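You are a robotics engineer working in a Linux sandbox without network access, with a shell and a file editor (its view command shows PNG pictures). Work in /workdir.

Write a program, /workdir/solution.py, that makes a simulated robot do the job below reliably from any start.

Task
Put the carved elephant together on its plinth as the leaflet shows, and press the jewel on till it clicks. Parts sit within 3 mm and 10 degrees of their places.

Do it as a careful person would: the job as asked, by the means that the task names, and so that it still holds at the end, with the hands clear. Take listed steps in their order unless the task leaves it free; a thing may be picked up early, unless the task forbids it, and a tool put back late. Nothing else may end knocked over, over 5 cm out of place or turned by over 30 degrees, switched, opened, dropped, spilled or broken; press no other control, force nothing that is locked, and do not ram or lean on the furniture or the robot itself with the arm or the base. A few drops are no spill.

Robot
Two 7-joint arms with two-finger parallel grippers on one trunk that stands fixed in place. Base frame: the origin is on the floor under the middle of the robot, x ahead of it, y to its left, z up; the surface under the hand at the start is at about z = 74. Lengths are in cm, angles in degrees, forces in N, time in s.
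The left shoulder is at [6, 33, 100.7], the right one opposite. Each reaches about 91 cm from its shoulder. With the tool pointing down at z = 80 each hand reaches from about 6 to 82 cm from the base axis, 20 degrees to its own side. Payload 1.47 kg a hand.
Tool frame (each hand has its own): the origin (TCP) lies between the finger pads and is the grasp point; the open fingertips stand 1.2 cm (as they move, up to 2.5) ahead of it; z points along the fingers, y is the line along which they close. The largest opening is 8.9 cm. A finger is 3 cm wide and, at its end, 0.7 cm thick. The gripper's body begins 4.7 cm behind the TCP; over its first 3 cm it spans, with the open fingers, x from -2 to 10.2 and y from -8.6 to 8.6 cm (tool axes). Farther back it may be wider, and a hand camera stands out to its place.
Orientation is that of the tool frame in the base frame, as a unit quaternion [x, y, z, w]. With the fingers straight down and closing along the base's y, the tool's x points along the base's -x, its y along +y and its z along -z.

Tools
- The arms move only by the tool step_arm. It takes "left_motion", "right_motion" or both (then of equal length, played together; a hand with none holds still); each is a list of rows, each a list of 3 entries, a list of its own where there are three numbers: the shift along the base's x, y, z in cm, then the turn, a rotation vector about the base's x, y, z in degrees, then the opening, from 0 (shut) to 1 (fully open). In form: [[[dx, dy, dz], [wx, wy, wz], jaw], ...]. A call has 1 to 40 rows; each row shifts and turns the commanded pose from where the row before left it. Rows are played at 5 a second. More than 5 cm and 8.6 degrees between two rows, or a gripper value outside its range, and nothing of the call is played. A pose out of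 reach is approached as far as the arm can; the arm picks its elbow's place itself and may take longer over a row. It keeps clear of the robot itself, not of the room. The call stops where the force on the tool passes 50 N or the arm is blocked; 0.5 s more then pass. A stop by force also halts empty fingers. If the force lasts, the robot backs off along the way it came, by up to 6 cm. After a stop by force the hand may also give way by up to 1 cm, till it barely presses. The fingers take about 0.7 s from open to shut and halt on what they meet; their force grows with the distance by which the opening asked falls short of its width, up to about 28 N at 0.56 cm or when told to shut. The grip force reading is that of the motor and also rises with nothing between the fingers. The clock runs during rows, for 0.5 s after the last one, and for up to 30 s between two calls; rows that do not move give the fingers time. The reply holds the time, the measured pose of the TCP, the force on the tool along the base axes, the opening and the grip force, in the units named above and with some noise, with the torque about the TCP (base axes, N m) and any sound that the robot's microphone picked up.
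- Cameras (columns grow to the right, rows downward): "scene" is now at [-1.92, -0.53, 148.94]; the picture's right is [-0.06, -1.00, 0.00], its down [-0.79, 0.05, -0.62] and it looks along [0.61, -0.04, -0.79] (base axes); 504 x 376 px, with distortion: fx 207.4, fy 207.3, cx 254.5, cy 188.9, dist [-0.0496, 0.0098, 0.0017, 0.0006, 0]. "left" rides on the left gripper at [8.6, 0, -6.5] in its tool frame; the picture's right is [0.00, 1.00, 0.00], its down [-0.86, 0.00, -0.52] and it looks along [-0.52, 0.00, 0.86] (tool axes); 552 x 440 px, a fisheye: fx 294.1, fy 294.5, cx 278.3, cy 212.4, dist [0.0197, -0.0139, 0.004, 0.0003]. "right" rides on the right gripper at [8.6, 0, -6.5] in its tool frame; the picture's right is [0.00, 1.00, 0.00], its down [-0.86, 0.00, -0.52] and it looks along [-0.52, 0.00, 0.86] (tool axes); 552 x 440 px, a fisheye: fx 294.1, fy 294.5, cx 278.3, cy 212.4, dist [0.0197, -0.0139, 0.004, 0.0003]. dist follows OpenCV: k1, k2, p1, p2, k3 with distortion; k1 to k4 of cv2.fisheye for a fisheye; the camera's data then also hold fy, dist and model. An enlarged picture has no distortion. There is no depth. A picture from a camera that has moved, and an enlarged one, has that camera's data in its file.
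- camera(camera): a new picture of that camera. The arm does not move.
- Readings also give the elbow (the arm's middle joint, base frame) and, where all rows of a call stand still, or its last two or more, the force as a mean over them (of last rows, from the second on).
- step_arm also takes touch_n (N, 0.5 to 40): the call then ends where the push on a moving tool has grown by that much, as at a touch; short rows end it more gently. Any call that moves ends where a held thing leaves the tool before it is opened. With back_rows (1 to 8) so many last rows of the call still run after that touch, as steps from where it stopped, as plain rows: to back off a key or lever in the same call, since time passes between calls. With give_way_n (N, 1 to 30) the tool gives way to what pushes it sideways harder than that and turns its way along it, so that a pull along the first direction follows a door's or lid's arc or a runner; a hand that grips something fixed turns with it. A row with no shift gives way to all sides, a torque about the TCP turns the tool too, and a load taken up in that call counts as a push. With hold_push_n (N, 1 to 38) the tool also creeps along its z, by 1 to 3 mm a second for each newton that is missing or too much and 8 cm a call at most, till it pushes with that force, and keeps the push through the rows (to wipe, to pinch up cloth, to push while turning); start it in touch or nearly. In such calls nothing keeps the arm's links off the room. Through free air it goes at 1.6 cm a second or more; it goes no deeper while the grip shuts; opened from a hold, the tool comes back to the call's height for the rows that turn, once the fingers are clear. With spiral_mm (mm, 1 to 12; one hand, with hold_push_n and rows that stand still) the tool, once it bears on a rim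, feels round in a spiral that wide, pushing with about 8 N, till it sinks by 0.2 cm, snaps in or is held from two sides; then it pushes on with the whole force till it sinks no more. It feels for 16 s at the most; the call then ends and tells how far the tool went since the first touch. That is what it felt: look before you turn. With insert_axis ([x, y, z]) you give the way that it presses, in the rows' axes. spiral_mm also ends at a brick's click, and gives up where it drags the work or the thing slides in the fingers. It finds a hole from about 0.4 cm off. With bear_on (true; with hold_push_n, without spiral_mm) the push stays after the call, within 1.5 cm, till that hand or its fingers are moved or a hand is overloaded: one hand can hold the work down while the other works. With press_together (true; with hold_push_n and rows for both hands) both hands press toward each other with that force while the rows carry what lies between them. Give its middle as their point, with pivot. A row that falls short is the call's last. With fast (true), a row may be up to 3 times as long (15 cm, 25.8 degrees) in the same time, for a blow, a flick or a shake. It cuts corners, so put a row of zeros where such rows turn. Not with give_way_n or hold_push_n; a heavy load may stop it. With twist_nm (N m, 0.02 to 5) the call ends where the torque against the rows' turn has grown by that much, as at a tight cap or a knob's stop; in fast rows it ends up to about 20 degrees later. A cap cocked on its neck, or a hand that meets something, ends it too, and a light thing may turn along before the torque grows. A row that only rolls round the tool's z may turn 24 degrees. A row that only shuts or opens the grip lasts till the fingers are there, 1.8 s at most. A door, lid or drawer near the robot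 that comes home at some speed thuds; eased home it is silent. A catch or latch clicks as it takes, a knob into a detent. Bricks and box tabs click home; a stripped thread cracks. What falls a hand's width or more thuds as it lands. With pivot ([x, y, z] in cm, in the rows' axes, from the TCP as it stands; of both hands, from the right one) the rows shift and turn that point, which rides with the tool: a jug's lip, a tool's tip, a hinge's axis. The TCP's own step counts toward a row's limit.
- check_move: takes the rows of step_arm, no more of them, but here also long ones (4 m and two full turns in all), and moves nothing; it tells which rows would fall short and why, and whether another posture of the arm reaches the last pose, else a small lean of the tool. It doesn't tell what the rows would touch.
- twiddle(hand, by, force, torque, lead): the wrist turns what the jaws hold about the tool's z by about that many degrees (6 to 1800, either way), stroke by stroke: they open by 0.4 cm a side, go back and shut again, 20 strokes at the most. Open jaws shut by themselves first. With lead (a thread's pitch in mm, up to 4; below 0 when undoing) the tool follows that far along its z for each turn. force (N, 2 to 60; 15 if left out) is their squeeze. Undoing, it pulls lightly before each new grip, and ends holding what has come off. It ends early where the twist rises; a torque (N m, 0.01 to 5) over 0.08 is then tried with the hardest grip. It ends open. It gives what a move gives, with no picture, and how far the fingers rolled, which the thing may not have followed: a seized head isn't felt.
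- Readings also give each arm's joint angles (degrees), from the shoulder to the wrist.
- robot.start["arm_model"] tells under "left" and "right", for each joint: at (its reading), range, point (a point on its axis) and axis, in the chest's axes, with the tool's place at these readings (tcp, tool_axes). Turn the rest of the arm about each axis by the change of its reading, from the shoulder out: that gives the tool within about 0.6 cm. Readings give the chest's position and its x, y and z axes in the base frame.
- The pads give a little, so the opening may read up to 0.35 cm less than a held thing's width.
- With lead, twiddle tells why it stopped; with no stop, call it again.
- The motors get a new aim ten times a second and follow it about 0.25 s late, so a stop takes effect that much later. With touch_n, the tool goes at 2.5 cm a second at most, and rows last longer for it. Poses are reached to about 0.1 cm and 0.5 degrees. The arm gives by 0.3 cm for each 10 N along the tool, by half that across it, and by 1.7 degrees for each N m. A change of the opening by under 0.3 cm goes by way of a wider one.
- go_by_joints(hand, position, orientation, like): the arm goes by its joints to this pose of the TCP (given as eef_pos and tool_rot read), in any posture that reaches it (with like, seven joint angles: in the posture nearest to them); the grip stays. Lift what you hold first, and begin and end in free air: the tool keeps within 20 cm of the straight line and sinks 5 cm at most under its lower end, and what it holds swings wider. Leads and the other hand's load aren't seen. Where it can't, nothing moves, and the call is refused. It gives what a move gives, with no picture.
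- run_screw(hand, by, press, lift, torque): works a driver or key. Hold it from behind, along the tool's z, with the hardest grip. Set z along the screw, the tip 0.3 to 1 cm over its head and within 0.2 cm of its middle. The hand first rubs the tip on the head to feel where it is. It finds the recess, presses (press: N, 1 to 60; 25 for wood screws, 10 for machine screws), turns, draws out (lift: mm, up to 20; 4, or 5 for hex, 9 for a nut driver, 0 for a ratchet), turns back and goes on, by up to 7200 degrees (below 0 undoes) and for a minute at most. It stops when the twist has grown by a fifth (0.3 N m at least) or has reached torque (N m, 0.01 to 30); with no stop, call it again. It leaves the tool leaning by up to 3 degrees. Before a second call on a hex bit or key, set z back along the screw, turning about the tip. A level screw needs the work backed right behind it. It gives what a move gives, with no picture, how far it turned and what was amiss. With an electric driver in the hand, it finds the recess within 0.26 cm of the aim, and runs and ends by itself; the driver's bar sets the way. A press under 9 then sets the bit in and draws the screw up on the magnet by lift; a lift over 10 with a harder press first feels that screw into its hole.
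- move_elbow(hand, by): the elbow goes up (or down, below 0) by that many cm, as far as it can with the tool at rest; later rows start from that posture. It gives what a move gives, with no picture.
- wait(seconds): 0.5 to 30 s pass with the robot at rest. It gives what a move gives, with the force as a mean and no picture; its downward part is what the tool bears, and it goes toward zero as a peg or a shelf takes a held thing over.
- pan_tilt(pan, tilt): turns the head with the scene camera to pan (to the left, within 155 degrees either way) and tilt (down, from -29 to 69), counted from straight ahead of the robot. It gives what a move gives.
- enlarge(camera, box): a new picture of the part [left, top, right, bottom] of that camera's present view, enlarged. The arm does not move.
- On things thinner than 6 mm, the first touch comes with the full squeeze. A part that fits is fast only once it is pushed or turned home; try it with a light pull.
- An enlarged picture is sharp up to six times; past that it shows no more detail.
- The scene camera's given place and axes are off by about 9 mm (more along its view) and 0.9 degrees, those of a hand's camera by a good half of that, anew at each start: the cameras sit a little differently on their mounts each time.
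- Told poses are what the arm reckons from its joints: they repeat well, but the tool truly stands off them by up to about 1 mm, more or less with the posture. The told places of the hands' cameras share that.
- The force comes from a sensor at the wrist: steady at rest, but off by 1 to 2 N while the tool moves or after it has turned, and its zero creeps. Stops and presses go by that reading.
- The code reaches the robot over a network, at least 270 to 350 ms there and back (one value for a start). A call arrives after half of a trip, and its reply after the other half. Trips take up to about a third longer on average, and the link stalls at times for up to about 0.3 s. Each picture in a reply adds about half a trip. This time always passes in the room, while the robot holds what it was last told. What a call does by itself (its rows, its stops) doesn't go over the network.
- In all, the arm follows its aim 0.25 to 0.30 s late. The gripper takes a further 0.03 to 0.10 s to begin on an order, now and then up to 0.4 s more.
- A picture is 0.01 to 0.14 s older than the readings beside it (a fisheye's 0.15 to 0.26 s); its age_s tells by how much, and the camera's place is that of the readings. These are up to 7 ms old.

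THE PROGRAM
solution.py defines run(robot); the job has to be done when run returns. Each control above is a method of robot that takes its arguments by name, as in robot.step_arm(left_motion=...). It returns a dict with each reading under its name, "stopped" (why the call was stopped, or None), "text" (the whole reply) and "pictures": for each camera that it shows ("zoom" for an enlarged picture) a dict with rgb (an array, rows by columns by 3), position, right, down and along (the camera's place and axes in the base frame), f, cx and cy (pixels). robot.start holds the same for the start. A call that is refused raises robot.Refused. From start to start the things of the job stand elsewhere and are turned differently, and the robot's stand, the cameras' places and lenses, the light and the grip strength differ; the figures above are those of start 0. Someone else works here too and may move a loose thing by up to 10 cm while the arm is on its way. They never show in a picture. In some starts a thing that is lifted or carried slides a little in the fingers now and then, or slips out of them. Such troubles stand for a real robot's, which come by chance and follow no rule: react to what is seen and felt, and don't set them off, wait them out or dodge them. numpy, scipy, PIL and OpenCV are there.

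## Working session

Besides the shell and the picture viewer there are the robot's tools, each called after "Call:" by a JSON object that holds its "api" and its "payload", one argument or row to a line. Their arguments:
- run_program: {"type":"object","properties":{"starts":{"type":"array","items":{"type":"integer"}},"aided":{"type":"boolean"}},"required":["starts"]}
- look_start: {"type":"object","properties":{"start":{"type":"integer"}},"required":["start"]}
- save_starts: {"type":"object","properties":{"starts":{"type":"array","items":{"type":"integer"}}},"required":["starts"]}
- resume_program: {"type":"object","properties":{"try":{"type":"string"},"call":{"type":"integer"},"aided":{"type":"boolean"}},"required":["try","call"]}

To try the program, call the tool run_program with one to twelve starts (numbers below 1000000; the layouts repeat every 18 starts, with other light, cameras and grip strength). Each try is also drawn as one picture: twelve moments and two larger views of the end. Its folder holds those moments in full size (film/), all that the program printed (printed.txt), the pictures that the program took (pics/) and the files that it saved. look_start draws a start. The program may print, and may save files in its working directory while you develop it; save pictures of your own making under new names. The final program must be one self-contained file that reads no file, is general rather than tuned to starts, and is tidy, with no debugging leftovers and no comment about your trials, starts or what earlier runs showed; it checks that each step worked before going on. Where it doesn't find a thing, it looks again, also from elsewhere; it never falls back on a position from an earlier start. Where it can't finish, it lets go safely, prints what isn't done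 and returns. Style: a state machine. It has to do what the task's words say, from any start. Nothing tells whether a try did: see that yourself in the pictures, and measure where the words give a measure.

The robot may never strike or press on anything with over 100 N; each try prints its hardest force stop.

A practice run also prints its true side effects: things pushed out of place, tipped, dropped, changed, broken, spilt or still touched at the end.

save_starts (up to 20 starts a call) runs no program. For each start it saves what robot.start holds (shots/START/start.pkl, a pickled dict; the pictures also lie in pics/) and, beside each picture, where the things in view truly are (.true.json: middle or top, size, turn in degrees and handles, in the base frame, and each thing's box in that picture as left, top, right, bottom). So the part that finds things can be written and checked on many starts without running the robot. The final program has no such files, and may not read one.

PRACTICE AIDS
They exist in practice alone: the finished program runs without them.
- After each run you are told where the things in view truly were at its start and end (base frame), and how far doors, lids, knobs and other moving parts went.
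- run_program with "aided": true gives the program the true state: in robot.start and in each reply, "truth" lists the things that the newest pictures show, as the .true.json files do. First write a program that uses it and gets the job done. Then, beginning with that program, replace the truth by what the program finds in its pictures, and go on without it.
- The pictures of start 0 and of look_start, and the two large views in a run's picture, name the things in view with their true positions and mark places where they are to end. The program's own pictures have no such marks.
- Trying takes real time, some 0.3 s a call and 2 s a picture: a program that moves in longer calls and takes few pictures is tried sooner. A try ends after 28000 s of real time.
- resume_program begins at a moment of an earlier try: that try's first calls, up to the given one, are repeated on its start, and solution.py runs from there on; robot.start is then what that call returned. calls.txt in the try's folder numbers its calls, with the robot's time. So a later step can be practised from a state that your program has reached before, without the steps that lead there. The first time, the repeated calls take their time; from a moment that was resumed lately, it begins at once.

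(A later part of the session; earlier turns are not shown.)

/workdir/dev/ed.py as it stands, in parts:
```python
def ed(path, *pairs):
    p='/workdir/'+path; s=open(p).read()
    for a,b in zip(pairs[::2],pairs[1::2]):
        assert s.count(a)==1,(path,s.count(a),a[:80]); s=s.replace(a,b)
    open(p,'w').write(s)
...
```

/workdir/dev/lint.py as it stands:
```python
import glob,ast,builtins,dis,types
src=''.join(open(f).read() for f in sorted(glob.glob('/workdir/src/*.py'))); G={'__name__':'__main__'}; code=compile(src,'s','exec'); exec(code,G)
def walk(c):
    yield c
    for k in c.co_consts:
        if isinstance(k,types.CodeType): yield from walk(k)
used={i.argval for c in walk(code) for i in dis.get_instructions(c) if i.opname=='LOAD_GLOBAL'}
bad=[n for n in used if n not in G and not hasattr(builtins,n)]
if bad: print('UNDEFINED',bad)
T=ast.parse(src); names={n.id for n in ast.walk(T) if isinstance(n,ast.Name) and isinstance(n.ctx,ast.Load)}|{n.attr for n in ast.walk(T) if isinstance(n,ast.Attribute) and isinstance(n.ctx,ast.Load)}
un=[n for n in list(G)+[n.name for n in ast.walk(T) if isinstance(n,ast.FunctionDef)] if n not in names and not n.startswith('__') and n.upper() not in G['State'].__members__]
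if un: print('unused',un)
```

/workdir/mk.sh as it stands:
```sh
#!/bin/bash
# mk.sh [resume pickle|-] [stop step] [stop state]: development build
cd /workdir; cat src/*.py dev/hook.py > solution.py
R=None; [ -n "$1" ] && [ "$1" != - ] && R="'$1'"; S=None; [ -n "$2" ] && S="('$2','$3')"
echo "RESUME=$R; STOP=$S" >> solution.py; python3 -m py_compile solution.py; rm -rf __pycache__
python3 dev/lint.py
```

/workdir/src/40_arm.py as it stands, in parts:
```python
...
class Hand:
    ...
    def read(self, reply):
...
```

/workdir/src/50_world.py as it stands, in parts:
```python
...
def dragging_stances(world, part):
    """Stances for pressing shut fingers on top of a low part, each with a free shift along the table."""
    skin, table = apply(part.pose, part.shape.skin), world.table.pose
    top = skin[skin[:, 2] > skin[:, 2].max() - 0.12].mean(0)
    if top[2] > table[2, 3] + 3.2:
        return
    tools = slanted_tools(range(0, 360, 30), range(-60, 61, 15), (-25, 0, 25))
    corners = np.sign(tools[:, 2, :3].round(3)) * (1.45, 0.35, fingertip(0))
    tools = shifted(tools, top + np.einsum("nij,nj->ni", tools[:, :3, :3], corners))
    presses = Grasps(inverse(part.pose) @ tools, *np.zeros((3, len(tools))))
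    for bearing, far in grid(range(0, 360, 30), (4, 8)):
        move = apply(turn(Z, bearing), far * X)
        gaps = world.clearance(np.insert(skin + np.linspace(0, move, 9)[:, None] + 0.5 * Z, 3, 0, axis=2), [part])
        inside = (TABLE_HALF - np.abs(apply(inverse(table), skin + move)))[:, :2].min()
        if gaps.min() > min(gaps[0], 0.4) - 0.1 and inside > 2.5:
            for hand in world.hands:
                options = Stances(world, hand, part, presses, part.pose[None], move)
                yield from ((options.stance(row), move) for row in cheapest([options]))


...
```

```bash
cd /workdir && export OMP_NUM_THREADS=1 OPENBLAS_NUM_THREADS=1; cat > v/e.py <<'E'
exec(open('/workdir/dev/ed.py').read())
ed('src/50_world.py','if top[2] > table','if part.bottom > table[2, 3] + 0.9 or top[2] > table')
E
python3 v/e.py && ./mk.sh - && (python3 dev/dry.py "025_start39/s00*_CHOOSE" | tail -2 & python3 dev/dry.py "020_start9/s00*_CHOOSE" | tail -2; wait); cat src/70_eyes.py
```

```text
020_start9/s00*_CHOOSE sim 752 calls 740 pics 360 cpu 196 HO ['left tusk', 'tail'] DR ['tail'] SD ['right tusk'] {'The elephant is together and the jewel has clicked.': 1} costs ['6.7']
025_start39/s00*_CHOOSE sim 844 calls 787 pics 357 cpu 235 HO ['left tusk', 'right tusk', 'tail'] DR [] SD ['saddle', 'left tusk', 'tail'] {'The elephant is together and the jewel has clicked.': 1} costs ['5.6', '5.6', '8.6', '4.6']
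# ----------------------------------------------------------------- looking

def leverage(thing, point, slacks):
    """How a thing shifts at a point, and how it turns, for each freedom of the slacks."""
    table = np.zeros((6, len(slacks), 6))
    for column, slack in enumerate(slacks):
        if thing is not None and thing.rides_on(slack.thing):
            frame = slack.thing.pose @ slack.frame
            table[:3, column, :3] = table[3:, column, 3:] = frame[:3, :3]
            table[:3, column, 3:] = np.radians(np.cross(frame[:3, :3].T, point - frame[:3, 3]).T)
    return table.reshape(6, -1)


class Study:
    """Gathers views till it is clear where a subject is, by itself or against a reference.

    The first of the slacks is the subject's own.
    """
    BEARINGS = [(azimuth, elevation) for elevation in (12, 30, 50, 72) for azimuth in range(-135, 136, 30)]

    def __init__(self, eyes, subject, slacks, point, radius, reference=None):
        self.eyes, self.world = eyes, eyes.world
        self.subject, self.reference, self.slacks, self.point, self.radius = subject, reference, slacks, point, radius
        self.things = [slack.thing for slack in slacks if slack.thing.kind]
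        self.views, self.information = [], np.diag(np.concatenate([slack.deviations for slack in slacks]) ** -2.0)

    def promise(self, view):
        """The information on the slacks that a view gives."""
        slacks = self.slacks + [Slack(view.wobble, view.camera.wobble)]
        matrix = np.diag(np.concatenate([np.zeros(6 * len(self.slacks)), slacks[-1].deviations ** -2.0]))
        scale = view.scale(self.point)
        for thing in self.things:
            if length(thing.centre - self.point) < self.radius + thing.shape.radius:
                outline = view.outline(thing, self.world.scene(), 0.4 * scale)
                table = sensitivity(view, thing, outline, slacks) / (0.07 * scale + 1.2)
                table *= np.where(length(outline.contrasts) > 0.3, 1, 0.4)[:, None]
                matrix += table.T @ table * min(1, 40 / max(len(table), 1), len(table) / 12)
        return matrix[:-6, :-6] - matrix[:-6, -6:] @ np.linalg.solve(matrix[-6:, -6:], matrix[-6:, :-6])

    def doubt(self, more=0):
        """The expected error (cm) in the worst direction; turns count as at the end of a short lever."""
        table = leverage(self.subject, self.point, self.slacks) - leverage(self.reference, self.point, self.slacks)
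        axis = self.subject.pose[:3, 2] * (self.subject.kind.period == ROUND)
        table[3:] = 0.03 * (np.eye(3) - np.outer(axis, axis)) @ table[3:]
        return np.sqrt(np.linalg.eigvalsh(table @ np.linalg.solve(self.information + more, table.T))[-1])

    def look(self, camera):
        """Adds a picture by the camera as it stands, if the subject is in its sight."""
        foreseen = self.eyes.imagine(camera, camera.lens.pose[:3, 3], self.point, self.radius)
        if foreseen.outline(self.subject, self.world.scene(), 6).share > 0.15:
            view = self.eyes.look(camera, self.point, self.radius)
            if view:
                self.views.append(view)
                self.information = self.information + self.promise(view)

    def look_from_elsewhere(self, hand):
        """Takes a free hand to a handy place where its camera helps much.  Tells whether there is such a place."""
        doubts, options = [], []
        for azimuth, elevation in self.BEARINGS:
            direction = apply(turn(Z, azimuth) @ turn(Y, elevation), X)
            foreseen = self.eyes.imagine(hand.camera, self.point - 28 * direction, self.point, self.radius, hand)
            more = self.promise(foreseen)
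            doubts.append((self.doubt(more) + 0.1 * self.doubt(more - 0.9 * self.information), direction))
        for doubt, direction in sorted(doubts, key=by_score):
            if len(options) < 16:
                options += [(cost + 5 * np.log(doubt), posture)
                            for cost, posture in self.eyes.vantages(hand, self.point, direction)]
        if not self.eyes.take_vantage(hand, options):
            return False
        self.look(hand.camera)
        return True

    def fit(self, reach):
        wobbles = [Slack(view.wobble, view.camera.wobble, np.eye(4)) for view in self.views]
        match(self.views, self.things, self.slacks + wobbles, self.world.scene(), reach)

    def cast_about(self, offsets):
        """Where the subject fits poorly, fits it again from each offset of its slack and keeps the best."""
        subject, own = self.subject, self.slacks[0]
        score, share = self.support(subject)
        if score > 0.7 or share == 0 or self.doubt() > 0.15:
            return self
        tried = [(score + 0.08, subject.local)]
        for six in offsets:
            subject.local = own.rest @ untwist(six) @ inverse(own.frame)
            slack = Slack(subject, 2 * own.deviations, frame=own.frame)
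            match(self.views, [subject], [slack], self.world.scene(), 0.8)
            fit, seen = self.support(subject)
            tried.append((fit * min(1, 1.5 * seen / share), subject.local))
            if tried[-1][0] > 0.8:
                break
        subject.local = max(tried, key=by_score)[1]
        own.rest = subject.local @ own.frame
        self.fit(0.3)
        return self

    def support(self, thing):
        return support(self.views, thing, self.world.scene())

    def refutes(self, thing):
        score, share = self.support(thing)
        return score < 0.45 and share > 0.25

    def pursue(self, cameras, helper, tolerance, reach):
        """Looks with the cameras as they stand, then with the helping hand from elsewhere if doubt remains."""
        for camera in cameras:
            self.look(camera)
        for _ in range(2):
            if helper is None or self.doubt() < tolerance or not self.look_from_elsewhere(helper):
                break
        self.fit(reach)
        return self


class Eyes:
    """Takes pictures with the three cameras and keeps the world's things up to date."""
    STOCK = {PLINTH: 1, SADDLE: 1, BODY: 1, HEAD: 1, LEG: 4, JEWEL: 1, CUP: 1,
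             EAR_HOLDER: 1, LEG_HOLDER: 1, TUSK_REST: 1, EAR: 2, TUSK: 2, TAIL: 1}

    def __init__(self, rig):
        self.rig, self.world, self.head, self.phantoms = rig, rig.world, None, []

    def screens(self, *hands):
        """Balls round all of the arms but their fingers."""
        return np.vstack([hand.balls()[-hand.bulk:] for hand in hands])

    def imagine(self, camera, eye, point, radius, moved=None):
        """The view of a point that a camera would have from some place, with one hand out of the picture."""
        lens = Thing(local=swing(Z, point - eye), parent=Thing(local=shift(*eye)))
        focal = min(camera.size[1] / 2 * length(point - eye) / radius, 6 * camera.focal)
        hands = [hand for hand in self.rig.hands if hand is not moved]
        frozen = {moved.tool: shift(0, 0, 0)} if moved else {}
        return View(lens, focal, camera.size / 2, camera.size, None, frozen, self.screens(*hands), camera)

    def look(self, camera, point, radius):
        """An enlarged picture of a ball, or None if the camera faces away from it."""
        window = camera.window(point, radius)
        if window is None:
            return None
        self.rig.settle()
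        picture = self.rig.ask("enlarge", camera=camera.name, box=window)["pictures"]["zoom"]
        return self.view(camera, picture, picture["rgb"])

    def view(self, camera, picture, rgb):
        if camera is not self.head:
            camera.carrier.local = told_pose(picture) @ inverse(camera.mount)
        frozen = {thing: thing.local for hand in self.rig.hands for thing in [hand.tool] + hand.fingers}
        return View(camera.lens, picture["f"], (picture["cx"], picture["cy"]), rgb.shape[1::-1], rgb, frozen,
                    self.screens(*self.rig.hands), camera)

    def vantages(self, hand, point, direction, distances=(22, 28, 36)):
        """The best few postures, each after its cost, in which a hand's camera sees a point in that direction."""
        ray = shift(*point) @ swing(Z, direction)
        choices = grid(range(0, 360, 30), distances, (0, -20))
        lenses = np.array([ray @ turn(Z, roll) @ shift(0, 0, -far) @ turn(X, aim) for roll, far, aim in choices])
        others = hand.other.balls()
        postures, costs = self.world.postures(hand, lenses @ inverse(hand.camera.mount), others, haste=0.01)
        costs += 0.03 * choices[:, 1]
        rows = np.argsort(costs)[:min(np.isfinite(costs).sum(), 12)]
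        rows = rows[self.world.arm_clearance(hand, postures[rows], others) > 2.6][:2]
        return list(zip(costs[rows], postures[rows]))

    def take_vantage(self, hand, options):
        """Takes a hand to the best of some vantages to which there is a short way.  Tells whether there is one."""
        for _, posture in sorted(options, key=by_score)[:10]:
            if len(self.world.way(hand, posture) or ()) in (1, 2):
                self.rig.travel(hand, posture)
                return True
        return False

    def find_table(self, pan):
        """Turns the head and seeks the table and the leaflet.  The head's camera is tied to the table from then on."""
        self.rig.act("pan_tilt", pan=pan, tilt=50)
        picture = self.rig.ask("camera", camera="scene")["pictures"]["scene"]
        matrix = np.array([[picture["f"], 0, picture["cx"]], [0, picture["fy"], picture["cy"]], [0, 0, 1]])
        self.head = Camera("scene", picture, Thing(local=told_pose(picture)), wobble=(0.15, 0.1))
        whole = [self.view(self.head, picture, cv2.undistort(picture["rgb"], matrix, np.array(picture["dist"])))]
        ahead = LEAFLET.places(np.array([75, -5, TABLE_HEIGHT]), (25, 25, 0))
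        leaflets = search(whole, LEAFLET, turns(Z, np.arange(-20, 21, 5)), ahead, [], enough=0.4)
        if not leaflets:
            raise Setback("the leaflet is not in sight")
        under = TABLE.places(leaflets[0].pose[:3, 3] - 7 * X, (9, 21, 0))
        tables = search(whole, TABLE, turns(Z, [-3, 0, 3]), under, [], enough=0.3)
        if not tables:
            raise Setback("the table is not in sight")
        table, leaflet = tables[0], leaflets[0]
        tiles = self.tiles(table)
        for views, reach in ((whole, 3), (tiles, 1)):
            match(views, [table], [Slack(table, (2, 2, 1.5, 1, 1, 2))], leaflets, reach)
        self.head.carrier.put(self.head.carrier.pose, table)
        table.local = shift(*table.pose[:2, 3], TABLE_HEIGHT) @ turn(Z, heading(table.pose))
        leaflet.put(leaflet.pose, table)
        for views, reach in ((whole, 4), (whole + tiles, 1)):
            match(views, leaflets, [resting_slack(leaflet, 3)], tables, reach)
        self.world.table, self.world.things = table, leaflets
        return tiles

    def tiles(self, table):
        views = [self.look(self.head, spot, 16.5) for spot in apply(table.pose, grid((14, -17), (31, 0, -31), [0]))]
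        return [view for view in views if view]

    def missing(self):
        return Counter(self.STOCK) - Counter(thing.kind for thing in self.world.things)

    def haunts(self, kind, thorough):
        """Pairs of poses and places in which a kind of thing is sought, the likelier first."""
        table = self.world.table.pose[:3, 3]
        if thorough or kind not in (EAR, TUSK):
            places = kind.places(table, TABLE_HALF)
            places = places[LEAFLET_ROOM.distance(apply(inverse(self.world.of(LEAFLET)[0].pose), places + Z), 1) > 0]
            poses = kind.resting_poses(kind.rests if thorough or kind is TAIL else kind.rests[:1])
            yield poses, places
            if thorough and kind.grips:
                beside = self.world.clearance(np.insert(places + 3 * Z, 3, 0, axis=1)[:, None]) < FAR
                yield poses, np.vstack([places[beside] + up * Z for up in (0.7, 1.8)])

    def review(self, views):
        """Strikes out the things that are gone from their places, and tells whether there were any."""
        world, gone = self.world, []
        for thing in world.things:
            if thing.parent is None:
                gone.append(thing)
            elif thing.kind is not LEAFLET and thing.parent.kind in (TABLE, *BERTHS):
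                score, share = support(views, thing, world.scene())
                if score < 0.6 and share > 0.4:
                    match(views, [thing], [resting_slack(thing, 0.3, 3)], world.scene(), 0.5)
                    if support(views, thing, world.scene())[0] < 0.5:
                        gone.append(thing)
        for thing in gone:
            if thing.kind is PLINTH:
                self.follow_plinth(views, thing)
            else:
                world.things = [other for other in world.things if not other.rides_on(thing)]
                self.phantoms.append(thing)
        return bool(gone)

    def follow_plinth(self, views, plinth):
        """Seeks the plinth, with all that is on it, round the place where it was."""
        group = [thing for thing in self.world.things if thing.rides_on(plinth)]
        riders = [(thing.kind, inverse(plinth.pose) @ thing.pose) for thing in group if thing is not plinth]
        found = search(views, PLINTH, turns(Z, heading(plinth.pose) + np.arange(-84, 85, 12)),
                       PLINTH.places(plinth.pose[:3, 3], (14, 14, 0)), self.world.known(*group), riders=riders)
        if not found:
            raise Setback("the plinth is not in sight")
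        plinth.put(found[0].pose, self.world.table)

    def scout(self, hands, kind, last_seen):
        """Looks down on the table with the hands' cameras till a thing turns up, first where the head cannot see."""
        spots = apply(self.world.table.pose, grid(np.arange(-30, 20, 2), np.arange(-44, 45, 2), [0.5]))
        eye, wanted = self.head.lens.pose[:3, 3], self.missing()[kind]
        odds = 0.03 + (length((spots - last_seen)[:, :2]) < 8)
        for thing in self.world.known(*self.world.of(LEAFLET))[1:]:
            back = inverse(thing.pose)
            odds += np.isfinite(thing.shape.cast(apply(back, eye), unit(spots - eye) @ back[:3, :3].T)).any(1)
        neighbours = cdist(spots, spots) < 13
        while odds.sum() > 0.5 and self.missing()[kind] == wanted > 0:
            patch = neighbours[(neighbours @ odds).argmax()]
            spot = np.average(spots[patch], 0, odds[patch])
            odds[patch] = 0
            hand = min(hands, key=lambda h: length(h.arm.shoulder - spot))
            self.rig.park(hand.other)
            toward = swing(X, (spot - hand.arm.shoulder) * (1, 1, 0))
            for elevation in (88, 72, 55):
                if self.take_vantage(hand, self.vantages(hand, spot, apply(toward @ turn(Y, elevation), X), (34, 40))):
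                    self.take_stock([self.look(hand.camera, spot, 16)], thorough=True)
                    break

    def take_stock(self, views, thorough):
        """Adds the missing things that the views show: first the plain ones, then those among or behind them."""
        for enough in (0.72, 0.6)[-len(self.missing()):]:
            for kind in self.missing():
                for poses, places in self.haunts(kind, thorough):
                    count, known = self.missing()[kind], self.world.known()
                    if not count:
                        break
                    for thing in search(views, kind, poses, places, known, count, enough, phantoms=self.phantoms):
                        thing.put(thing.pose, self.world.table)
                        self.world.things.append(thing)
            self.fill_berths(views)

    def reconsider(self, study):
        """Seeks a loose part anew, in all its resting poses, if close views do not bear it out well."""
        part, kind = study.subject, study.subject.kind
        score = study.support(part)[0]
        if score < 0.75:
            places = kind.places(np.append(part.centre[:2], self.world.table.pose[2, 3]), (3, 3, 0))
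            for view in study.views[-2:]:
                for found in search([view], kind, kind.resting_poses(kind.rests), places, self.world.known(part)):
                    fit = settle(study.views, [found], self.world.known(part))
                    if fit > score + 0.05:
                        score = fit
                        part.put(found.pose, self.world.table)
                        study.slacks[0] = resting_slack(part)

    def fill_berths(self, views):
        for holder in [thing for thing in self.world.things if thing.kind in BERTHS]:
            kind, berths, _ = BERTHS[holder.kind]
            for thing in [Thing(kind, berth, holder) for berth in berths]:
                if self.missing()[kind] and all(length(thing.centre - t.centre) > 2 for t in self.world.of(kind)):
                    match(views, [thing], [resting_slack(thing)], self.world.scene(), 0.15)
                    if support(views, thing, self.world.scene())[0] > 0.5:
                        self.world.things.append(thing)

    def calibrate(self):
        """Finds how the cameras truly sit, by looking at the things round the plinth from several sides."""
        world, table, plinth = self.world, self.world.table, self.world.of(PLINTH)[0]
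        marks = [thing for thing in world.things if angle_between(thing.pose[:3, 2], Z) < 1 and thing.parent is table]
        slacks = [Slack(table, (2, 2, 0.3, 0.02, 0.02, 1.5)), Slack(self.head.lens, (1, 0.7))]
        slacks += [resting_slack(thing, 0.4, 3) for thing in marks]
        views = self.tiles(table)
        for hand in self.rig.hands:
            slacks.append(Slack(hand.camera.lens, (0.5, 0.5, 0.9, 0.5, 0.5, 0.5), hand.camera.mount))
            toward = swing(X, (plinth.centre - hand.arm.shoulder) * (1, 1, 0))
            count = len(views)
            for azimuth, elevation, far in ((0, 65, 38), (-65, 45, 24), (65, 45, 24), (0, 30, 26), (0, 88, 22)):
                direction = apply(toward @ turn(Z, azimuth) @ turn(Y, elevation), X)
                if self.take_vantage(hand, self.vantages(hand, plinth.centre, direction, (far, far + 6))):
                    views.append(self.look(hand.camera, plinth.centre, 0.5 * far))
                    reach = 1.2 if len(views) > count + 1 else 3.0
                    match(views[6:], marks, slacks[:1] + slacks[2 + len(marks):], world.scene(), reach)
            if len(views) < count + 3 or support(views[count:], plinth, world.scene())[0] < 0.5:
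                raise Setback(f"the {hand.name} camera got no good views of the plinth")
            self.rig.park(hand)
        wobbles = [Slack(view.wobble, view.camera.wobble) for view in views if view.camera is not self.head]
        match(views, marks + [table], slacks + wobbles, world.scene(), 0.7)
        return views
```

```bash
cd /workdir; cat mk.sh bang.sh lf.sh
```

```text
#!/bin/bash
# mk.sh [resume pickle|-] [stop step] [stop state]: development build
cd /workdir; cat src/*.py dev/hook.py > solution.py
R=None; [ -n "$1" ] && [ "$1" != - ] && R="'$1'"; S=None; [ -n "$2" ] && S="('$2','$3')"
echo "RESUME=$R; STOP=$S" >> solution.py; python3 -m py_compile solution.py; rm -rf __pycache__
python3 dev/lint.py
#!/bin/bash
for d in /workdir/runs/$1_start*; do echo "== ${d##*start} $(grep END $d/log.txt | sed 's/.*END//')"; grep '!!' $d/log.txt | sed -E 's/^ *([0-9]+) +[0-9.]+ !!/\1/; s/Not done: ([^,]*).*/ND \1/' | cut -c1-130 | uniq -c -f1 | sed -E 's/^ +1 //; s/^ +([0-9]+) /\1x /'; done
#!/bin/bash
# lf.sh RUN from to : everything, compacted
awk -v a=${2:-0} -v b=${3:-99999} '$1>=a && $1<=b' /workdir/runs/$1/log.txt | grep -v "go_b" | sed -E 's/ +/ /g; s/\[ /[/g; s/ \]/]/g; s/^ ([0-9]+) [0-9.]+/\1/; s/'"'"'//g; s/, /,/g; s/ q \[[^]]*\] rows/ r/; s/stopped in row.*asked/TOUCH/; s/\b0\.([0-9])/.\1/g; s/\(real.*//; s/ F \[[^]]*\] w/ w/; s/ doubt / d/; s/ yaw .*//; s/ q \[.*//' | cut -c1-${W:-190}
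```

Call:
{"api": "run_program", "payload": {
  "starts": [68,57,59,76,63,64,55,56],
  "aided": true
}}

```text
start 68: the program ran to its end; ended at 1390 s after 729 calls; force stops 0; side effects: none; picture: runs/028_start68/film.png
truly, at the start (base frame, cm): oval plinth middle [63.4, -6.7, 74.9], turned -91.0 degrees; elephant leg middle [70.1, 6.3, 77.2], turned 93.0 degrees; elephant leg middle [39.7, 5.9, 77.2], turned -80.0 degrees; elephant leg middle [64.4, 8.1, 77.2], turned -172.0 degrees; elephant leg middle [75.6, 29.5, 77.2], turned 28.0 degrees; elephant body middle [51.2, 32.7, 77.9], turned -153.0 degrees; elephant head middle [66.2, -26.5, 77.0], turned -116.0 degrees; elephant ear middle [51.5, -21.7, 78.1], turned 105.0 degrees; elephant ear middle [53.2, -28.1, 78.1], turned 105.0 degrees; elephant tail middle [66.2, -47.9, 74.5], turned -135.0 degrees; wooden tusk middle [74.2, -38.5, 75.7], turned -89.0 degrees; wooden tusk middle [79.2, -38.4, 75.7], turned -89.0 degrees; saddle middle [52.8, 20.6, 76.2], turned -142.0 degrees; lotus cup middle [48.2, 7.1, 75.5], turned 121.0 degrees; flame jewel middle [42.6, -19.2, 75.7], turned -137.0 degrees; ear holder middle [53.2, -28.1, 76.6], turned -75.0 degrees
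truly, at the end (base frame, cm): oval plinth middle [63.4, -6.7, 74.9], turned -91.0 degrees; elephant leg middle [65.0, -3.7, 78.0], turned 77.0 degrees; elephant leg middle [64.8, -9.7, 78.0], turned -7.0 degrees; elephant leg middle [61.8, -9.7, 78.0], turned -144.0 degrees; elephant leg middle [61.9, -3.7, 78.0], turned 42.0 degrees; elephant body middle [63.4, -4.9, 84.3], turned 89.0 degrees; elephant head middle [63.7, 3.3, 85.6], turned 87.0 degrees; elephant ear middle [61.1, 1.0, 85.8], turned 88.0 degrees; elephant ear middle [66.0, 0.8, 85.8], turned -93.0 degrees; elephant tail middle [66.8, -39.1, 74.5], turned -126.0 degrees; wooden tusk middle [61.2, 5.2, 83.6], turned -153.0 degrees; wooden tusk middle [66.3, 4.9, 83.7], turned -12.0 degrees; saddle middle [63.4, -6.8, 85.1], turned 89.0 degrees; lotus cup middle [48.2, 7.1, 75.5], turned 121.0 degrees; flame jewel middle [42.6, -19.2, 75.7], turned -137.0 degrees; ear holder middle [53.2, -28.1, 76.6], turned -75.0 degrees
Not done: tail, cup, jewel

start 57: the program ran to its end; ended at 1909 s after 1060 calls; force stops 0; side effects: none; picture: runs/028_start57/film.png
truly, at the start (base frame, cm): oval plinth middle [66.9, -4.1, 74.9], turned 61.0 degrees; elephant leg middle [82.0, 28.9, 77.2], turned 116.0 degrees; elephant leg middle [52.8, 7.2, 77.2], turned -172.0 degrees; elephant leg middle [84.5, 34.1, 77.2], turned 136.0 degrees; elephant leg middle [42.2, -4.8, 77.2], turned 158.0 degrees; elephant body middle [46.5, 18.9, 77.9], turned -14.0 degrees; elephant head middle [66.4, -26.0, 77.0], turned -129.0 degrees; elephant ear middle [44.8, -23.7, 78.1], turned 112.0 degrees; elephant ear middle [47.2, -29.8, 78.1], turned 112.0 degrees; elephant tail middle [59.7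, -46.6, 74.5], turned 69.0 degrees; wooden tusk middle [76.0, -34.9, 75.7], turned -105.0 degrees; wooden tusk middle [80.8, -36.2, 75.7], turned -105.0 degrees; saddle middle [60.4, 23.0, 76.2], turned 145.0 degrees; lotus cup middle [61.3, 10.9, 75.5], turned 143.0 degrees; flame jewel middle [50.6, -10.1, 75.7], turned 94.0 degrees; ear holder middle [47.2, -29.9, 76.6], turned -68.0 degrees
truly, at the end (base frame, cm): oval plinth middle [66.9, -4.1, 74.9], turned 61.0 degrees; elephant leg middle [64.1, -5.9, 78.0], turned 87.0 degrees; elephant leg middle [69.7, -2.2, 78.0], turned 8.0 degrees; elephant leg middle [67.1, -0.7, 78.0], turned 107.0 degrees; elephant leg middle [66.8, -7.5, 78.0], turned 113.0 degrees; elephant body middle [66.0, -5.7, 84.3], turned -120.0 degrees; elephant head middle [62.0, -12.8, 85.6], turned -120.0 degrees; elephant ear middle [65.3, -11.9, 85.8], turned -119.0 degrees; elephant ear middle [61.0, -9.5, 85.8], turned 60.0 degrees; elephant tail middle [69.5, 0.5, 84.2], turned -120.0 degrees; wooden tusk middle [63.4, -15.6, 83.6], turned -1.0 degrees; wooden tusk middle [58.9, -13.0, 83.6], turned 120.0 degrees; saddle middle [67.0, -4.1, 85.1], turned -119.0 degrees; lotus cup middle [66.9, -4.1, 88.8], turned 150.0 degrees; flame jewel middle [66.9, -4.1, 91.1], turned -57.0 degrees; ear holder middle [47.2, -30.0, 76.6], turned -68.0 degrees
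The elephant is together and the jewel has clicked.

start 59: the program ran to its end; ended at 1596 s after 862 calls; force stops 0; side effects: none; picture: runs/028_start59/film.png
truly, at the start (base frame, cm): oval plinth middle [69.3, -18.6, 74.9], turned 21.0 degrees; elephant leg middle [61.7, -5.5, 77.2], turned -121.0 degrees; elephant leg middle [61.3, 9.1, 77.2], turned -151.0 degrees; elephant leg middle [68.8, -3.7, 77.2], turned 40.0 degrees; elephant leg middle [87.5, 14.7, 77.2], turned 39.0 degrees; elephant body middle [52.3, -3.6, 77.9], turned -85.0 degrees; elephant head middle [74.5, -35.9, 77.0], turned -112.0 degrees; elephant ear middle [61.3, -35.7, 78.1], turned 94.0 degrees; elephant ear middle [61.7, -42.3, 78.1], turned 94.0 degrees; elephant tail middle [62.7, -27.1, 74.5], turned 137.0 degrees; wooden tusk middle [76.2, -47.0, 75.7], turned -99.0 degrees; wooden tusk middle [81.2, -47.7, 75.7], turned -99.0 degrees; saddle middle [61.1, 19.0, 76.2], turned -92.0 degrees; lotus cup middle [47.4, -37.2, 75.5], turned -120.0 degrees; flame jewel middle [69.5, -51.4, 75.7], turned 50.0 degrees; ear holder middle [61.6, -42.3, 76.6], turned -86.0 degrees
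truly, at the end (base frame, cm): oval plinth middle [69.3, -18.6, 74.9], turned 21.0 degrees; elephant leg middle [71.6, -16.1, 78.0], turned 141.0 degrees; elephant leg middle [72.7, -18.9, 78.0], turned -84.0 degrees; elephant leg middle [67.1, -21.1, 78.0], turned -178.0 degrees; elephant leg middle [66.0, -18.3, 78.0], turned -13.0 degrees; elephant body middle [67.6, -19.2, 84.3], turned -159.0 degrees; elephant head middle [60.0, -22.2, 85.6], turned -159.0 degrees; elephant ear middle [63.1, -23.6, 85.8], turned -158.0 degrees; elephant ear middle [61.4, -19.1, 85.8], turned 21.0 degrees; elephant tail middle [62.0, -6.5, 74.5], turned 40.0 degrees; wooden tusk middle [59.3, -25.2, 83.6], turned 141.0 degrees; wooden tusk middle [57.4, -20.5, 83.7], turned 81.0 degrees; saddle middle [69.3, -18.5, 85.1], turned -159.0 degrees; lotus cup middle [47.4, -37.2, 75.5], turned -120.0 degrees; flame jewel middle [69.5, -51.4, 75.7], turned 50.0 degrees
Not done: tail, cup, jewel

start 76: the program ran to its end; ended at 1309 s after 715 calls; force stops 0; side effects: none; picture: runs/028_start76/film.png
truly, at the start (base frame, cm): oval plinth middle [62.8, -5.8, 74.9], turned -81.0 degrees; elephant leg middle [80.4, 36.0, 77.2], turned 68.0 degrees; elephant leg middle [46.9, 18.1, 77.2], turned -100.0 degrees; elephant leg middle [47.4, 23.2, 77.2], turned 44.0 degrees; elephant leg middle [65.9, 10.8, 77.2], turned 100.0 degrees; elephant body middle [62.3, 23.6, 78.0], turned -105.0 degrees; elephant head middle [74.0, -22.5, 77.0], turned -104.0 degrees; elephant ear middle [60.2, -27.6, 78.1], turned 94.0 degrees; elephant ear middle [60.7, -34.1, 78.1], turned 94.0 degrees; elephant tail middle [68.9, -11.0, 75.1], turned 179.0 degrees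; wooden tusk middle [83.0, -33.5, 75.7], turned -64.0 degrees; wooden tusk middle [87.5, -31.3, 75.7], turned -64.0 degrees; saddle middle [50.1, -1.9, 76.2], turned 55.0 degrees; lotus cup middle [49.7, -17.5, 75.5], turned -54.0 degrees; flame jewel middle [52.2, -23.7, 75.7], turned 28.0 degrees; ear holder middle [60.7, -34.2, 76.6], turned -86.0 degrees
truly, at the end (base frame, cm): oval plinth middle [62.8, -5.9, 74.9], turned -81.0 degrees; elephant leg middle [60.8, -3.2, 78.0], turned -82.0 degrees; elephant leg middle [64.7, -8.6, 78.0], turned 74.0 degrees; elephant leg middle [61.8, -9.1, 78.0], turned 97.0 degrees; elephant leg middle [63.8, -2.7, 78.0], turned 131.0 degrees; elephant body middle [62.5, -4.1, 84.3], turned 99.0 degrees; elephant head middle [61.2, 3.9, 85.6], turned 98.0 degrees; elephant ear middle [55.8, -16.8, 74.2], turned 121.0 degrees; elephant ear middle [59.1, 1.2, 85.8], turned 98.0 degrees; elephant tail middle [68.9, -11.0, 75.1], turned 179.0 degrees; wooden tusk middle [58.4, 5.5, 83.6], turned -143.0 degrees; wooden tusk middle [63.4, 6.1, 83.7], turned -25.0 degrees; saddle middle [62.8, -5.9, 85.1], turned 99.0 degrees; lotus cup middle [49.5, -17.5, 75.5], turned -55.0 degrees; flame jewel middle [52.2, -23.7, 75.7], turned 28.0 degrees
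Not done: right ear, tail, cup, jewel

start 63: the program ran to its end; ended at 1183 s after 664 calls; force stops 0; side effects: none; picture: runs/028_start63/film.png
truly, at the start (base frame, cm): oval plinth middle [49.9, -8.8, 74.9], turned -99.0 degrees; elephant leg middle [51.3, 12.2, 77.2], turned -169.0 degrees; elephant leg middle [53.7, 26.6, 77.2], turned 14.0 degrees; elephant leg middle [73.2, 11.3, 77.2], turned -171.0 degrees; elephant leg middle [60.5, -9.2, 77.2], turned 107.0 degrees; elephant body middle [35.7, 15.0, 77.9], turned 119.0 degrees; elephant head middle [52.6, -30.1, 77.0], turned -85.0 degrees; elephant ear middle [40.5, -32.0, 78.1], turned 74.0 degrees; elephant ear middle [38.7, -38.3, 78.1], turned 74.0 degrees; elephant tail middle [34.0, -43.9, 75.2], turned -44.0 degrees; wooden tusk middle [54.6, -51.5, 75.7], turned -77.0 degrees; wooden tusk middle [59.5, -50.4, 75.7], turned -77.0 degrees; saddle middle [35.6, -20.8, 76.2], turned 12.0 degrees; lotus cup middle [34.3, -6.5, 75.5], turned 59.0 degrees; flame jewel middle [40.9, -1.1, 75.7], turned -179.0 degrees; ear holder middle [38.7, -38.3, 76.6], turned -106.0 degrees
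truly, at the end (base frame, cm): oval plinth middle [49.9, -8.8, 74.9], turned -99.0 degrees; elephant leg middle [51.0, -12.0, 78.0], turned -133.0 degrees; elephant leg middle [48.0, -11.6, 78.0], turned -25.0 degrees; elephant leg middle [48.9, -5.7, 78.0], turned -90.0 degrees; elephant leg middle [51.8, -6.1, 78.0], turned 53.0 degrees; elephant body middle [50.1, -6.9, 84.3], turned 82.0 degrees; elephant head middle [51.2, 1.1, 85.6], turned 82.0 degrees; elephant ear middle [50.3, 13.0, 74.2], turned 33.0 degrees; elephant ear middle [48.5, -0.8, 85.8], turned 82.0 degrees; elephant tail middle [34.0, -43.9, 75.2], turned -44.0 degrees; wooden tusk middle [49.0, 3.3, 83.7], turned -159.0 degrees; wooden tusk middle [54.0, 2.6, 83.7], turned 143.0 degrees; saddle middle [49.9, -8.8, 85.1], turned 82.0 degrees; lotus cup middle [34.3, -6.5, 75.5], turned 59.0 degrees; flame jewel middle [40.9, -1.1, 75.7], turned -179.0 degrees; ear holder middle [38.7, -38.3, 76.6], turned -106.0 degrees
Not done: right ear, tail, cup, jewel

start 64: the program ran to its end; ended at 1608 s after 837 calls; force stops 0; side effects: none; picture: runs/028_start64/film.png
truly, at the start (base frame, cm): oval plinth middle [68.1, -1.1, 74.9], turned 96.0 degrees; elephant leg middle [83.8, 24.6, 77.2], turned 174.0 degrees; elephant leg middle [43.4, -1.0, 77.2], turned 162.0 degrees; elephant leg middle [72.8, 25.4, 75.2], turned -89.0 degrees; elephant leg middle [72.4, 17.3, 77.2], turned 70.0 degrees; elephant body middle [53.6, 31.5, 77.9], turned 69.0 degrees; elephant head middle [70.0, -18.2, 77.0], turned -64.0 degrees; elephant ear middle [55.6, -18.6, 78.1], turned 104.0 degrees; elephant ear middle [57.1, -25.0, 78.1], turned 104.0 degrees; elephant tail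 middle [63.9, -32.3, 75.1], turned -12.0 degrees; wooden tusk middle [79.7, -36.7, 75.7], turned -67.0 degrees; wooden tusk middle [84.3, -34.8, 75.7], turned -67.0 degrees; saddle middle [46.4, 13.8, 76.2], turned 68.0 degrees; lotus cup middle [54.5, 4.2, 75.5], turned -125.0 degrees; flame jewel middle [45.1, -29.5, 75.7], turned 133.0 degrees; ear holder middle [57.1, -25.0, 76.6], turned -76.0 degrees
truly, at the end (base frame, cm): oval plinth middle [68.1, -1.1, 74.9], turned 96.0 degrees; elephant leg middle [66.3, 1.7, 78.0], turned -180.0 degrees; elephant leg middle [69.9, -4.0, 78.0], turned -162.0 degrees; elephant leg middle [69.3, 2.0, 78.0], turned -8.0 degrees; elephant leg middle [66.9, -4.3, 78.0], turned 107.0 degrees; elephant body middle [67.9, 0.7, 84.3], turned 96.0 degrees; elephant head middle [67.1, 8.7, 85.6], turned 97.0 degrees; elephant ear middle [64.9, 6.1, 85.8], turned 97.0 degrees; elephant ear middle [69.8, 6.7, 85.8], turned -84.0 degrees; elephant tail middle [50.4, -7.5, 74.5], turned 5.0 degrees; wooden tusk middle [69.4, 10.8, 83.6], turned 156.0 degrees; wooden tusk middle [64.4, 10.3, 83.7], turned -143.0 degrees; saddle middle [68.1, -1.2, 85.1], turned 96.0 degrees; lotus cup middle [54.5, 4.2, 75.5], turned -125.0 degrees; flame jewel middle [45.1, -29.5, 75.7], turned 133.0 degrees; ear holder middle [57.1, -24.9, 76.6], turned -76.0 degrees
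Not done: tail, cup, jewel

start 55: the program ran to its end; ended at 1583 s after 789 calls; force stops 0; side effects: none; picture: runs/028_start55/film.png
truly, at the start (base frame, cm): oval plinth middle [65.5, -5.4, 74.9], turned 179.0 degrees; elephant leg middle [57.3, 17.0, 77.2], turned -148.0 degrees; elephant leg middle [60.5, 11.0, 77.2], turned 15.0 degrees; elephant leg middle [79.2, 27.2, 77.2], turned -46.0 degrees; elephant leg middle [41.8, -8.5, 77.2], turned 78.0 degrees; elephant body middle [52.0, 30.5, 77.9], turned 93.0 degrees; elephant head middle [67.8, -18.0, 77.0], turned -82.0 degrees; elephant ear middle [49.7, -19.6, 78.1], turned 122.0 degrees; elephant ear middle [53.3, -25.2, 78.1], turned 122.0 degrees; elephant tail middle [85.7, -39.0, 74.5], turned 45.0 degrees; wooden tusk middle [65.9, -41.4, 75.7], turned -102.0 degrees; wooden tusk middle [70.8, -42.4, 75.7], turned -102.0 degrees; saddle middle [42.8, -0.5, 76.2], turned -119.0 degrees; lotus cup middle [49.2, 11.4, 75.5], turned 28.0 degrees; flame jewel middle [51.5, -4.1, 75.7], turned -93.0 degrees; ear holder middle [53.2, -25.2, 76.6], turned -58.0 degrees
truly, at the end (base frame, cm): oval plinth middle [65.5, -5.4, 74.9], turned 179.0 degrees; elephant leg middle [68.5, -4.0, 78.0], turned -149.0 degrees; elephant leg middle [62.5, -6.8, 78.0], turned -60.0 degrees; elephant leg middle [62.5, -3.8, 78.0], turned -108.0 degrees; elephant leg middle [68.5, -6.9, 78.0], turned -133.0 degrees; elephant body middle [63.7, -5.3, 84.3], turned 178.0 degrees; elephant head middle [55.6, -5.1, 85.6], turned 178.0 degrees; elephant ear middle [57.8, -7.6, 85.8], turned 179.0 degrees; elephant ear middle [58.0, -2.7, 85.8], turned -2.0 degrees; elephant tail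 middle [57.2, 19.3, 74.5], turned -43.0 degrees; wooden tusk middle [53.7, -7.6, 83.6], turned 119.0 degrees; wooden tusk middle [53.8, -2.5, 83.7], turned -122.0 degrees; saddle middle [65.5, -5.4, 85.1], turned 178.0 degrees; lotus cup middle [49.2, 11.4, 75.5], turned 28.0 degrees; flame jewel middle [69.8, -31.4, 75.7], turned -78.0 degrees; ear holder middle [53.3, -25.3, 76.6], turned -58.0 degrees
Not done: tail, cup, jewel

start 56: the program ran to its end; ended at 1364 s after 763 calls; force stops 0; side effects: none; picture: runs/028_start56/film.png
truly, at the start (base frame, cm): oval plinth middle [54.4, -8.0, 74.9], turned -176.0 degrees; elephant leg middle [51.4, 24.8, 77.2], turned -9.0 degrees; elephant leg middle [72.1, 11.0, 77.2], turned 140.0 degrees; elephant leg middle [40.0, 13.2, 77.2], turned 0.0 degrees; elephant leg middle [42.3, 3.9, 77.2], turned -92.0 degrees; elephant body middle [51.4, 11.0, 77.9], turned 92.0 degrees; elephant head middle [61.1, -28.8, 77.0], turned -78.0 degrees; elephant ear middle [43.5, -28.0, 78.1], turned 97.0 degrees; elephant ear middle [44.3, -34.6, 78.1], turned 97.0 degrees; elephant tail middle [37.4, -46.8, 74.5], turned 178.0 degrees; wooden tusk middle [57.1, -49.2, 75.7], turned -81.0 degrees; wooden tusk middle [62.0, -48.4, 75.7], turned -81.0 degrees; saddle middle [38.6, -7.6, 76.2], turned 5.0 degrees; lotus cup middle [33.8, -18.2, 75.5], turned -40.0 degrees; flame jewel middle [34.1, -31.9, 75.7], turned 178.0 degrees; ear holder middle [44.2, -34.6, 76.6], turned -83.0 degrees
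truly, at the end (base frame, cm): oval plinth middle [54.5, -8.0, 74.9], turned -176.0 degrees; elephant leg middle [51.6, -9.7, 78.0], turned 84.0 degrees; elephant leg middle [51.4, -6.7, 78.0], turned 83.0 degrees; elephant leg middle [57.6, -9.3, 78.0], turned -146.0 degrees; elephant leg middle [57.4, -6.4, 78.0], turned 1.0 degrees; elephant body middle [52.7, -8.2, 84.3], turned -177.0 degrees; elephant head middle [44.6, -8.6, 85.6], turned -177.0 degrees; elephant ear middle [47.1, -10.9, 85.8], turned -177.0 degrees; elephant ear middle [46.7, -6.0, 85.8], turned 3.0 degrees; elephant tail middle [36.9, -45.4, 74.5], turned -98.0 degrees; wooden tusk middle [42.9, -11.2, 83.7], turned 107.0 degrees; wooden tusk middle [42.6, -6.2, 83.7], turned 64.0 degrees; saddle middle [54.6, -8.0, 85.1], turned -177.0 degrees; lotus cup middle [33.8, -18.2, 75.5], turned -40.0 degrees; flame jewel middle [34.1, -31.9, 75.7], turned 178.0 degrees; ear holder middle [44.2, -34.6, 76.6], turned -83.0 degrees
Not done: tail, cup, jewel
```

```bash
cd /workdir; ./bang.sh 028
```

```text
== 55  real 2497 cpu 444
2x 645 tail: the part is not where it was
766 tail: the tail slipped out of the fingers
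788 ND tail
== 56  real 2237 cpu 404
527 left ear: the part has shifted in the fingers
7x 627 tail: the fingers did not get hold of the tail
763 ND tail
== 57  real 3192 cpu 547
299 saddle: the part is not where it was
536 right tusk: stopped in row 8 (right hand): the arm was blocked; the commanded pose is now the measured one
538 right tusk: stopped (right hand): the arm was blocked; the commanded pose is now the measured one
4x 723 tail: the fingers did not get hold of the tail
2x 892 cup: its square hole is not in line with the peg; turning it on by a petal
1060 The elephant is together and the jewel has clicked.
== 59  real 2403 cpu 399
426 left tusk: the fingers did not get hold of the tusk
2x 458 left tusk: the robot refused: it found no way there; nothing moved
739 tail: the fingers did not get hold of the tail
755 tail: the part is not where it was
4x 780 tail: the fingers did not get hold of the tail
857 ND tail
== 63  real 2017 cpu 375
281 saddle: the part is not where it was
591 right ear: the part is not where it was
613 right ear: the fingers did not get hold of the ear
2x 625 right ear: neither hand can get at the part
652 right ear: the fingers did not get hold of the ear
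664 right ear: neither hand can get at the part
664 ND right ear
== 64  real 2607 cpu 458
2x 421 left tusk: the robot refused: it found no way there; nothing moved
6x 730 tail: the fingers did not get hold of the tail
832 ND tail
== 68  real 2240 cpu 369
394 left tusk: the robot refused: it found no way there; nothing moved
3x 642 tail: the part is not where it was
727 ND tail
== 76  real 2084 cpu 332
523 left ear: the ear slipped out of the fingers
5x 545 right ear: the fingers did not get hold of the ear
715 ND right ear
```

```bash
cd /workdir && ./lf.sh 028_start56 605 700
```

```text
605 fit ear [r,s] moved [-0. .05 .06 -4.95 -.05 -.04] d.095 sup [.84 .84] ref [.79 .79] err [.01 .04 4.6] true-est [.04 .08 -.15]
605 INSPECT right ear 
605 SEEK right ear 
613 CHOOSE right ear 
613 LOCATE tail 
618 fit tail [s,r,r] moved [.09 -.04 -.01 .51 -.42 -.24] d.116 sup [.93 1.] true-est [.1 -.02 .01]
618 PLAN tail 
618 stance right cost 4.6 tilt 9 tip [1.15 -.27 -.81] dir [.09 -.99 -.07]
618 APPROACH tail 
619 step r [36.24 -44.02 90.02] w 2.8 r 1 
622 fit tail [s,r,r,r] moved [-0. -.06 -0. .31 0. .16] d.091 sup [.92 1.] true-est [.1 -.01 .03]
622 PICK tail 
623 step r [36.37 -45.74 81.29] w 2.8 r 2 
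624 step r [35.6 -45.97 76.97] w 2.8 r 15 {touch_n: 3.5} 
625 step r [35.59 -45.96 76.97] w 1.4 r 1 
626 step r [35.59 -45.96 76.97] w 1.0 r 1 
627 step r [35.59 -45.96 76.97] w 2.8 r 1 
627 !! tail: the fingers did not get hold of the tail
627 RECOVER tail 
628 step r [36.53 -45.61 83.77] w 2.8 r 10 
628 SEEK tail 
636 stock tail .98 [37. -47.] MISSING []
636 CHOOSE tail 
636 LOCATE tail 
641 fit tail [s,r,r] moved [.07 .02 -.05 -.31 -.18 -.99] d.117 sup [.93 1.] true-est [.1 -.01 -.05]
641 PLAN tail 
641 stance right cost 4.4 tilt 10 tip [1.15 -.27 -.81] dir [.09 -.99 -.07]
641 APPROACH tail 
644 fit tail [s,r,r,r] moved [-0. -.02 -0. .21 -.01 .14] d.097 sup [.93 1.] true-est [.11 -0. -.01]
644 PICK tail 
645 step r [36.9 -45.69 81.29] w 2.8 r 2 
646 step r [36.17 -45.23 76.98] w 2.8 r 15 {touch_n: 3.5} 
647 step r [36.22 -45.24 76.96] w 1.4 r 1 
648 step r [36.2 -45.23 76.94] w 1.0 r 1 
649 step r [36.2 -45.23 76.94] w 2.8 r 1 
649 !! tail: the fingers did not get hold of the tail
649 RECOVER tail 
650 step r [37.16 -45.88 83.9] w 2.8 r 10 
650 SEEK tail 
658 stock tail .90 [36. -47.] MISSING []
658 CHOOSE tail 
658 LOCATE tail 
663 fit tail [s,r,r] moved [.08 .06 -.11 -1.3 1.06 -.14] d.118 sup [.91 1.] true-est [.11 -.06 -.02]
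663 PLAN tail 
663 stance right cost 4.5 tilt 10 tip [1.15 -.27 -.81] dir [.09 -.99 -.07]
663 APPROACH tail 
666 fit tail [s,r,r,r] moved [.01 -.04 -.01 .18 -.02 .13] d.095 sup [.91 1.] true-est [.12 -.08 .01]
666 PICK tail 
667 step r [36.99 -46.06 81.32] w 2.8 r 2 
668 step r [36.82 -45.3 76.99] w 2.8 r 15 {touch_n: 3.5} 
669 step r [36.83 -45.3 77.] w 1.4 r 1 
670 step r [36.85 -45.3 76.99] w 1.16 r 1 
671 step r [36.85 -45.3 76.99] w 2.76 r 1 
671 !! tail: the fingers did not get hold of the tail
671 RECOVER tail 
672 step r [37.24 -46.41 83.79] w 2.76 r 10 
672 SEEK tail 
680 stock tail .91 [35. -46.] MISSING []
680 CHOOSE tail 
680 LOCATE tail 
685 fit tail [s,r,r] moved [-.02 .05 -.07 -.94 .5 .73] d.117 sup [.9 1.] true-est [.17 -.04 -.07]
685 PLAN tail 
685 stance right cost 5.0 tilt 9 tip [1.15 -.27 -.81] dir [.09 -.99 -.07]
685 APPROACH tail 
688 fit tail [s,r,r,r] moved [.01 -.02 0. .07 .07 .07] d.098 sup [.91 1.] true-est [.16 -.05 -.01]
688 PICK tail 
689 step r [36.97 -46.21 81.39] w 2.76 r 2 
690 step r [37.2 -45.59 76.96] w 2.76 r 15 {touch_n: 3.5} 
691 step r [37.12 -45.59 76.85] w 1.44 r 1 
692 step r [37.12 -45.59 76.85] w 1.12 r 1 
693 step r [37.12 -45.59 76.85] w 2.76 r 1 
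693 !! tail: the fingers did not get hold of the tail
693 RECOVER tail 
694 step r [36.78 -46.73 83.91] w 2.76 r 10 
694 SEEK tail 
```

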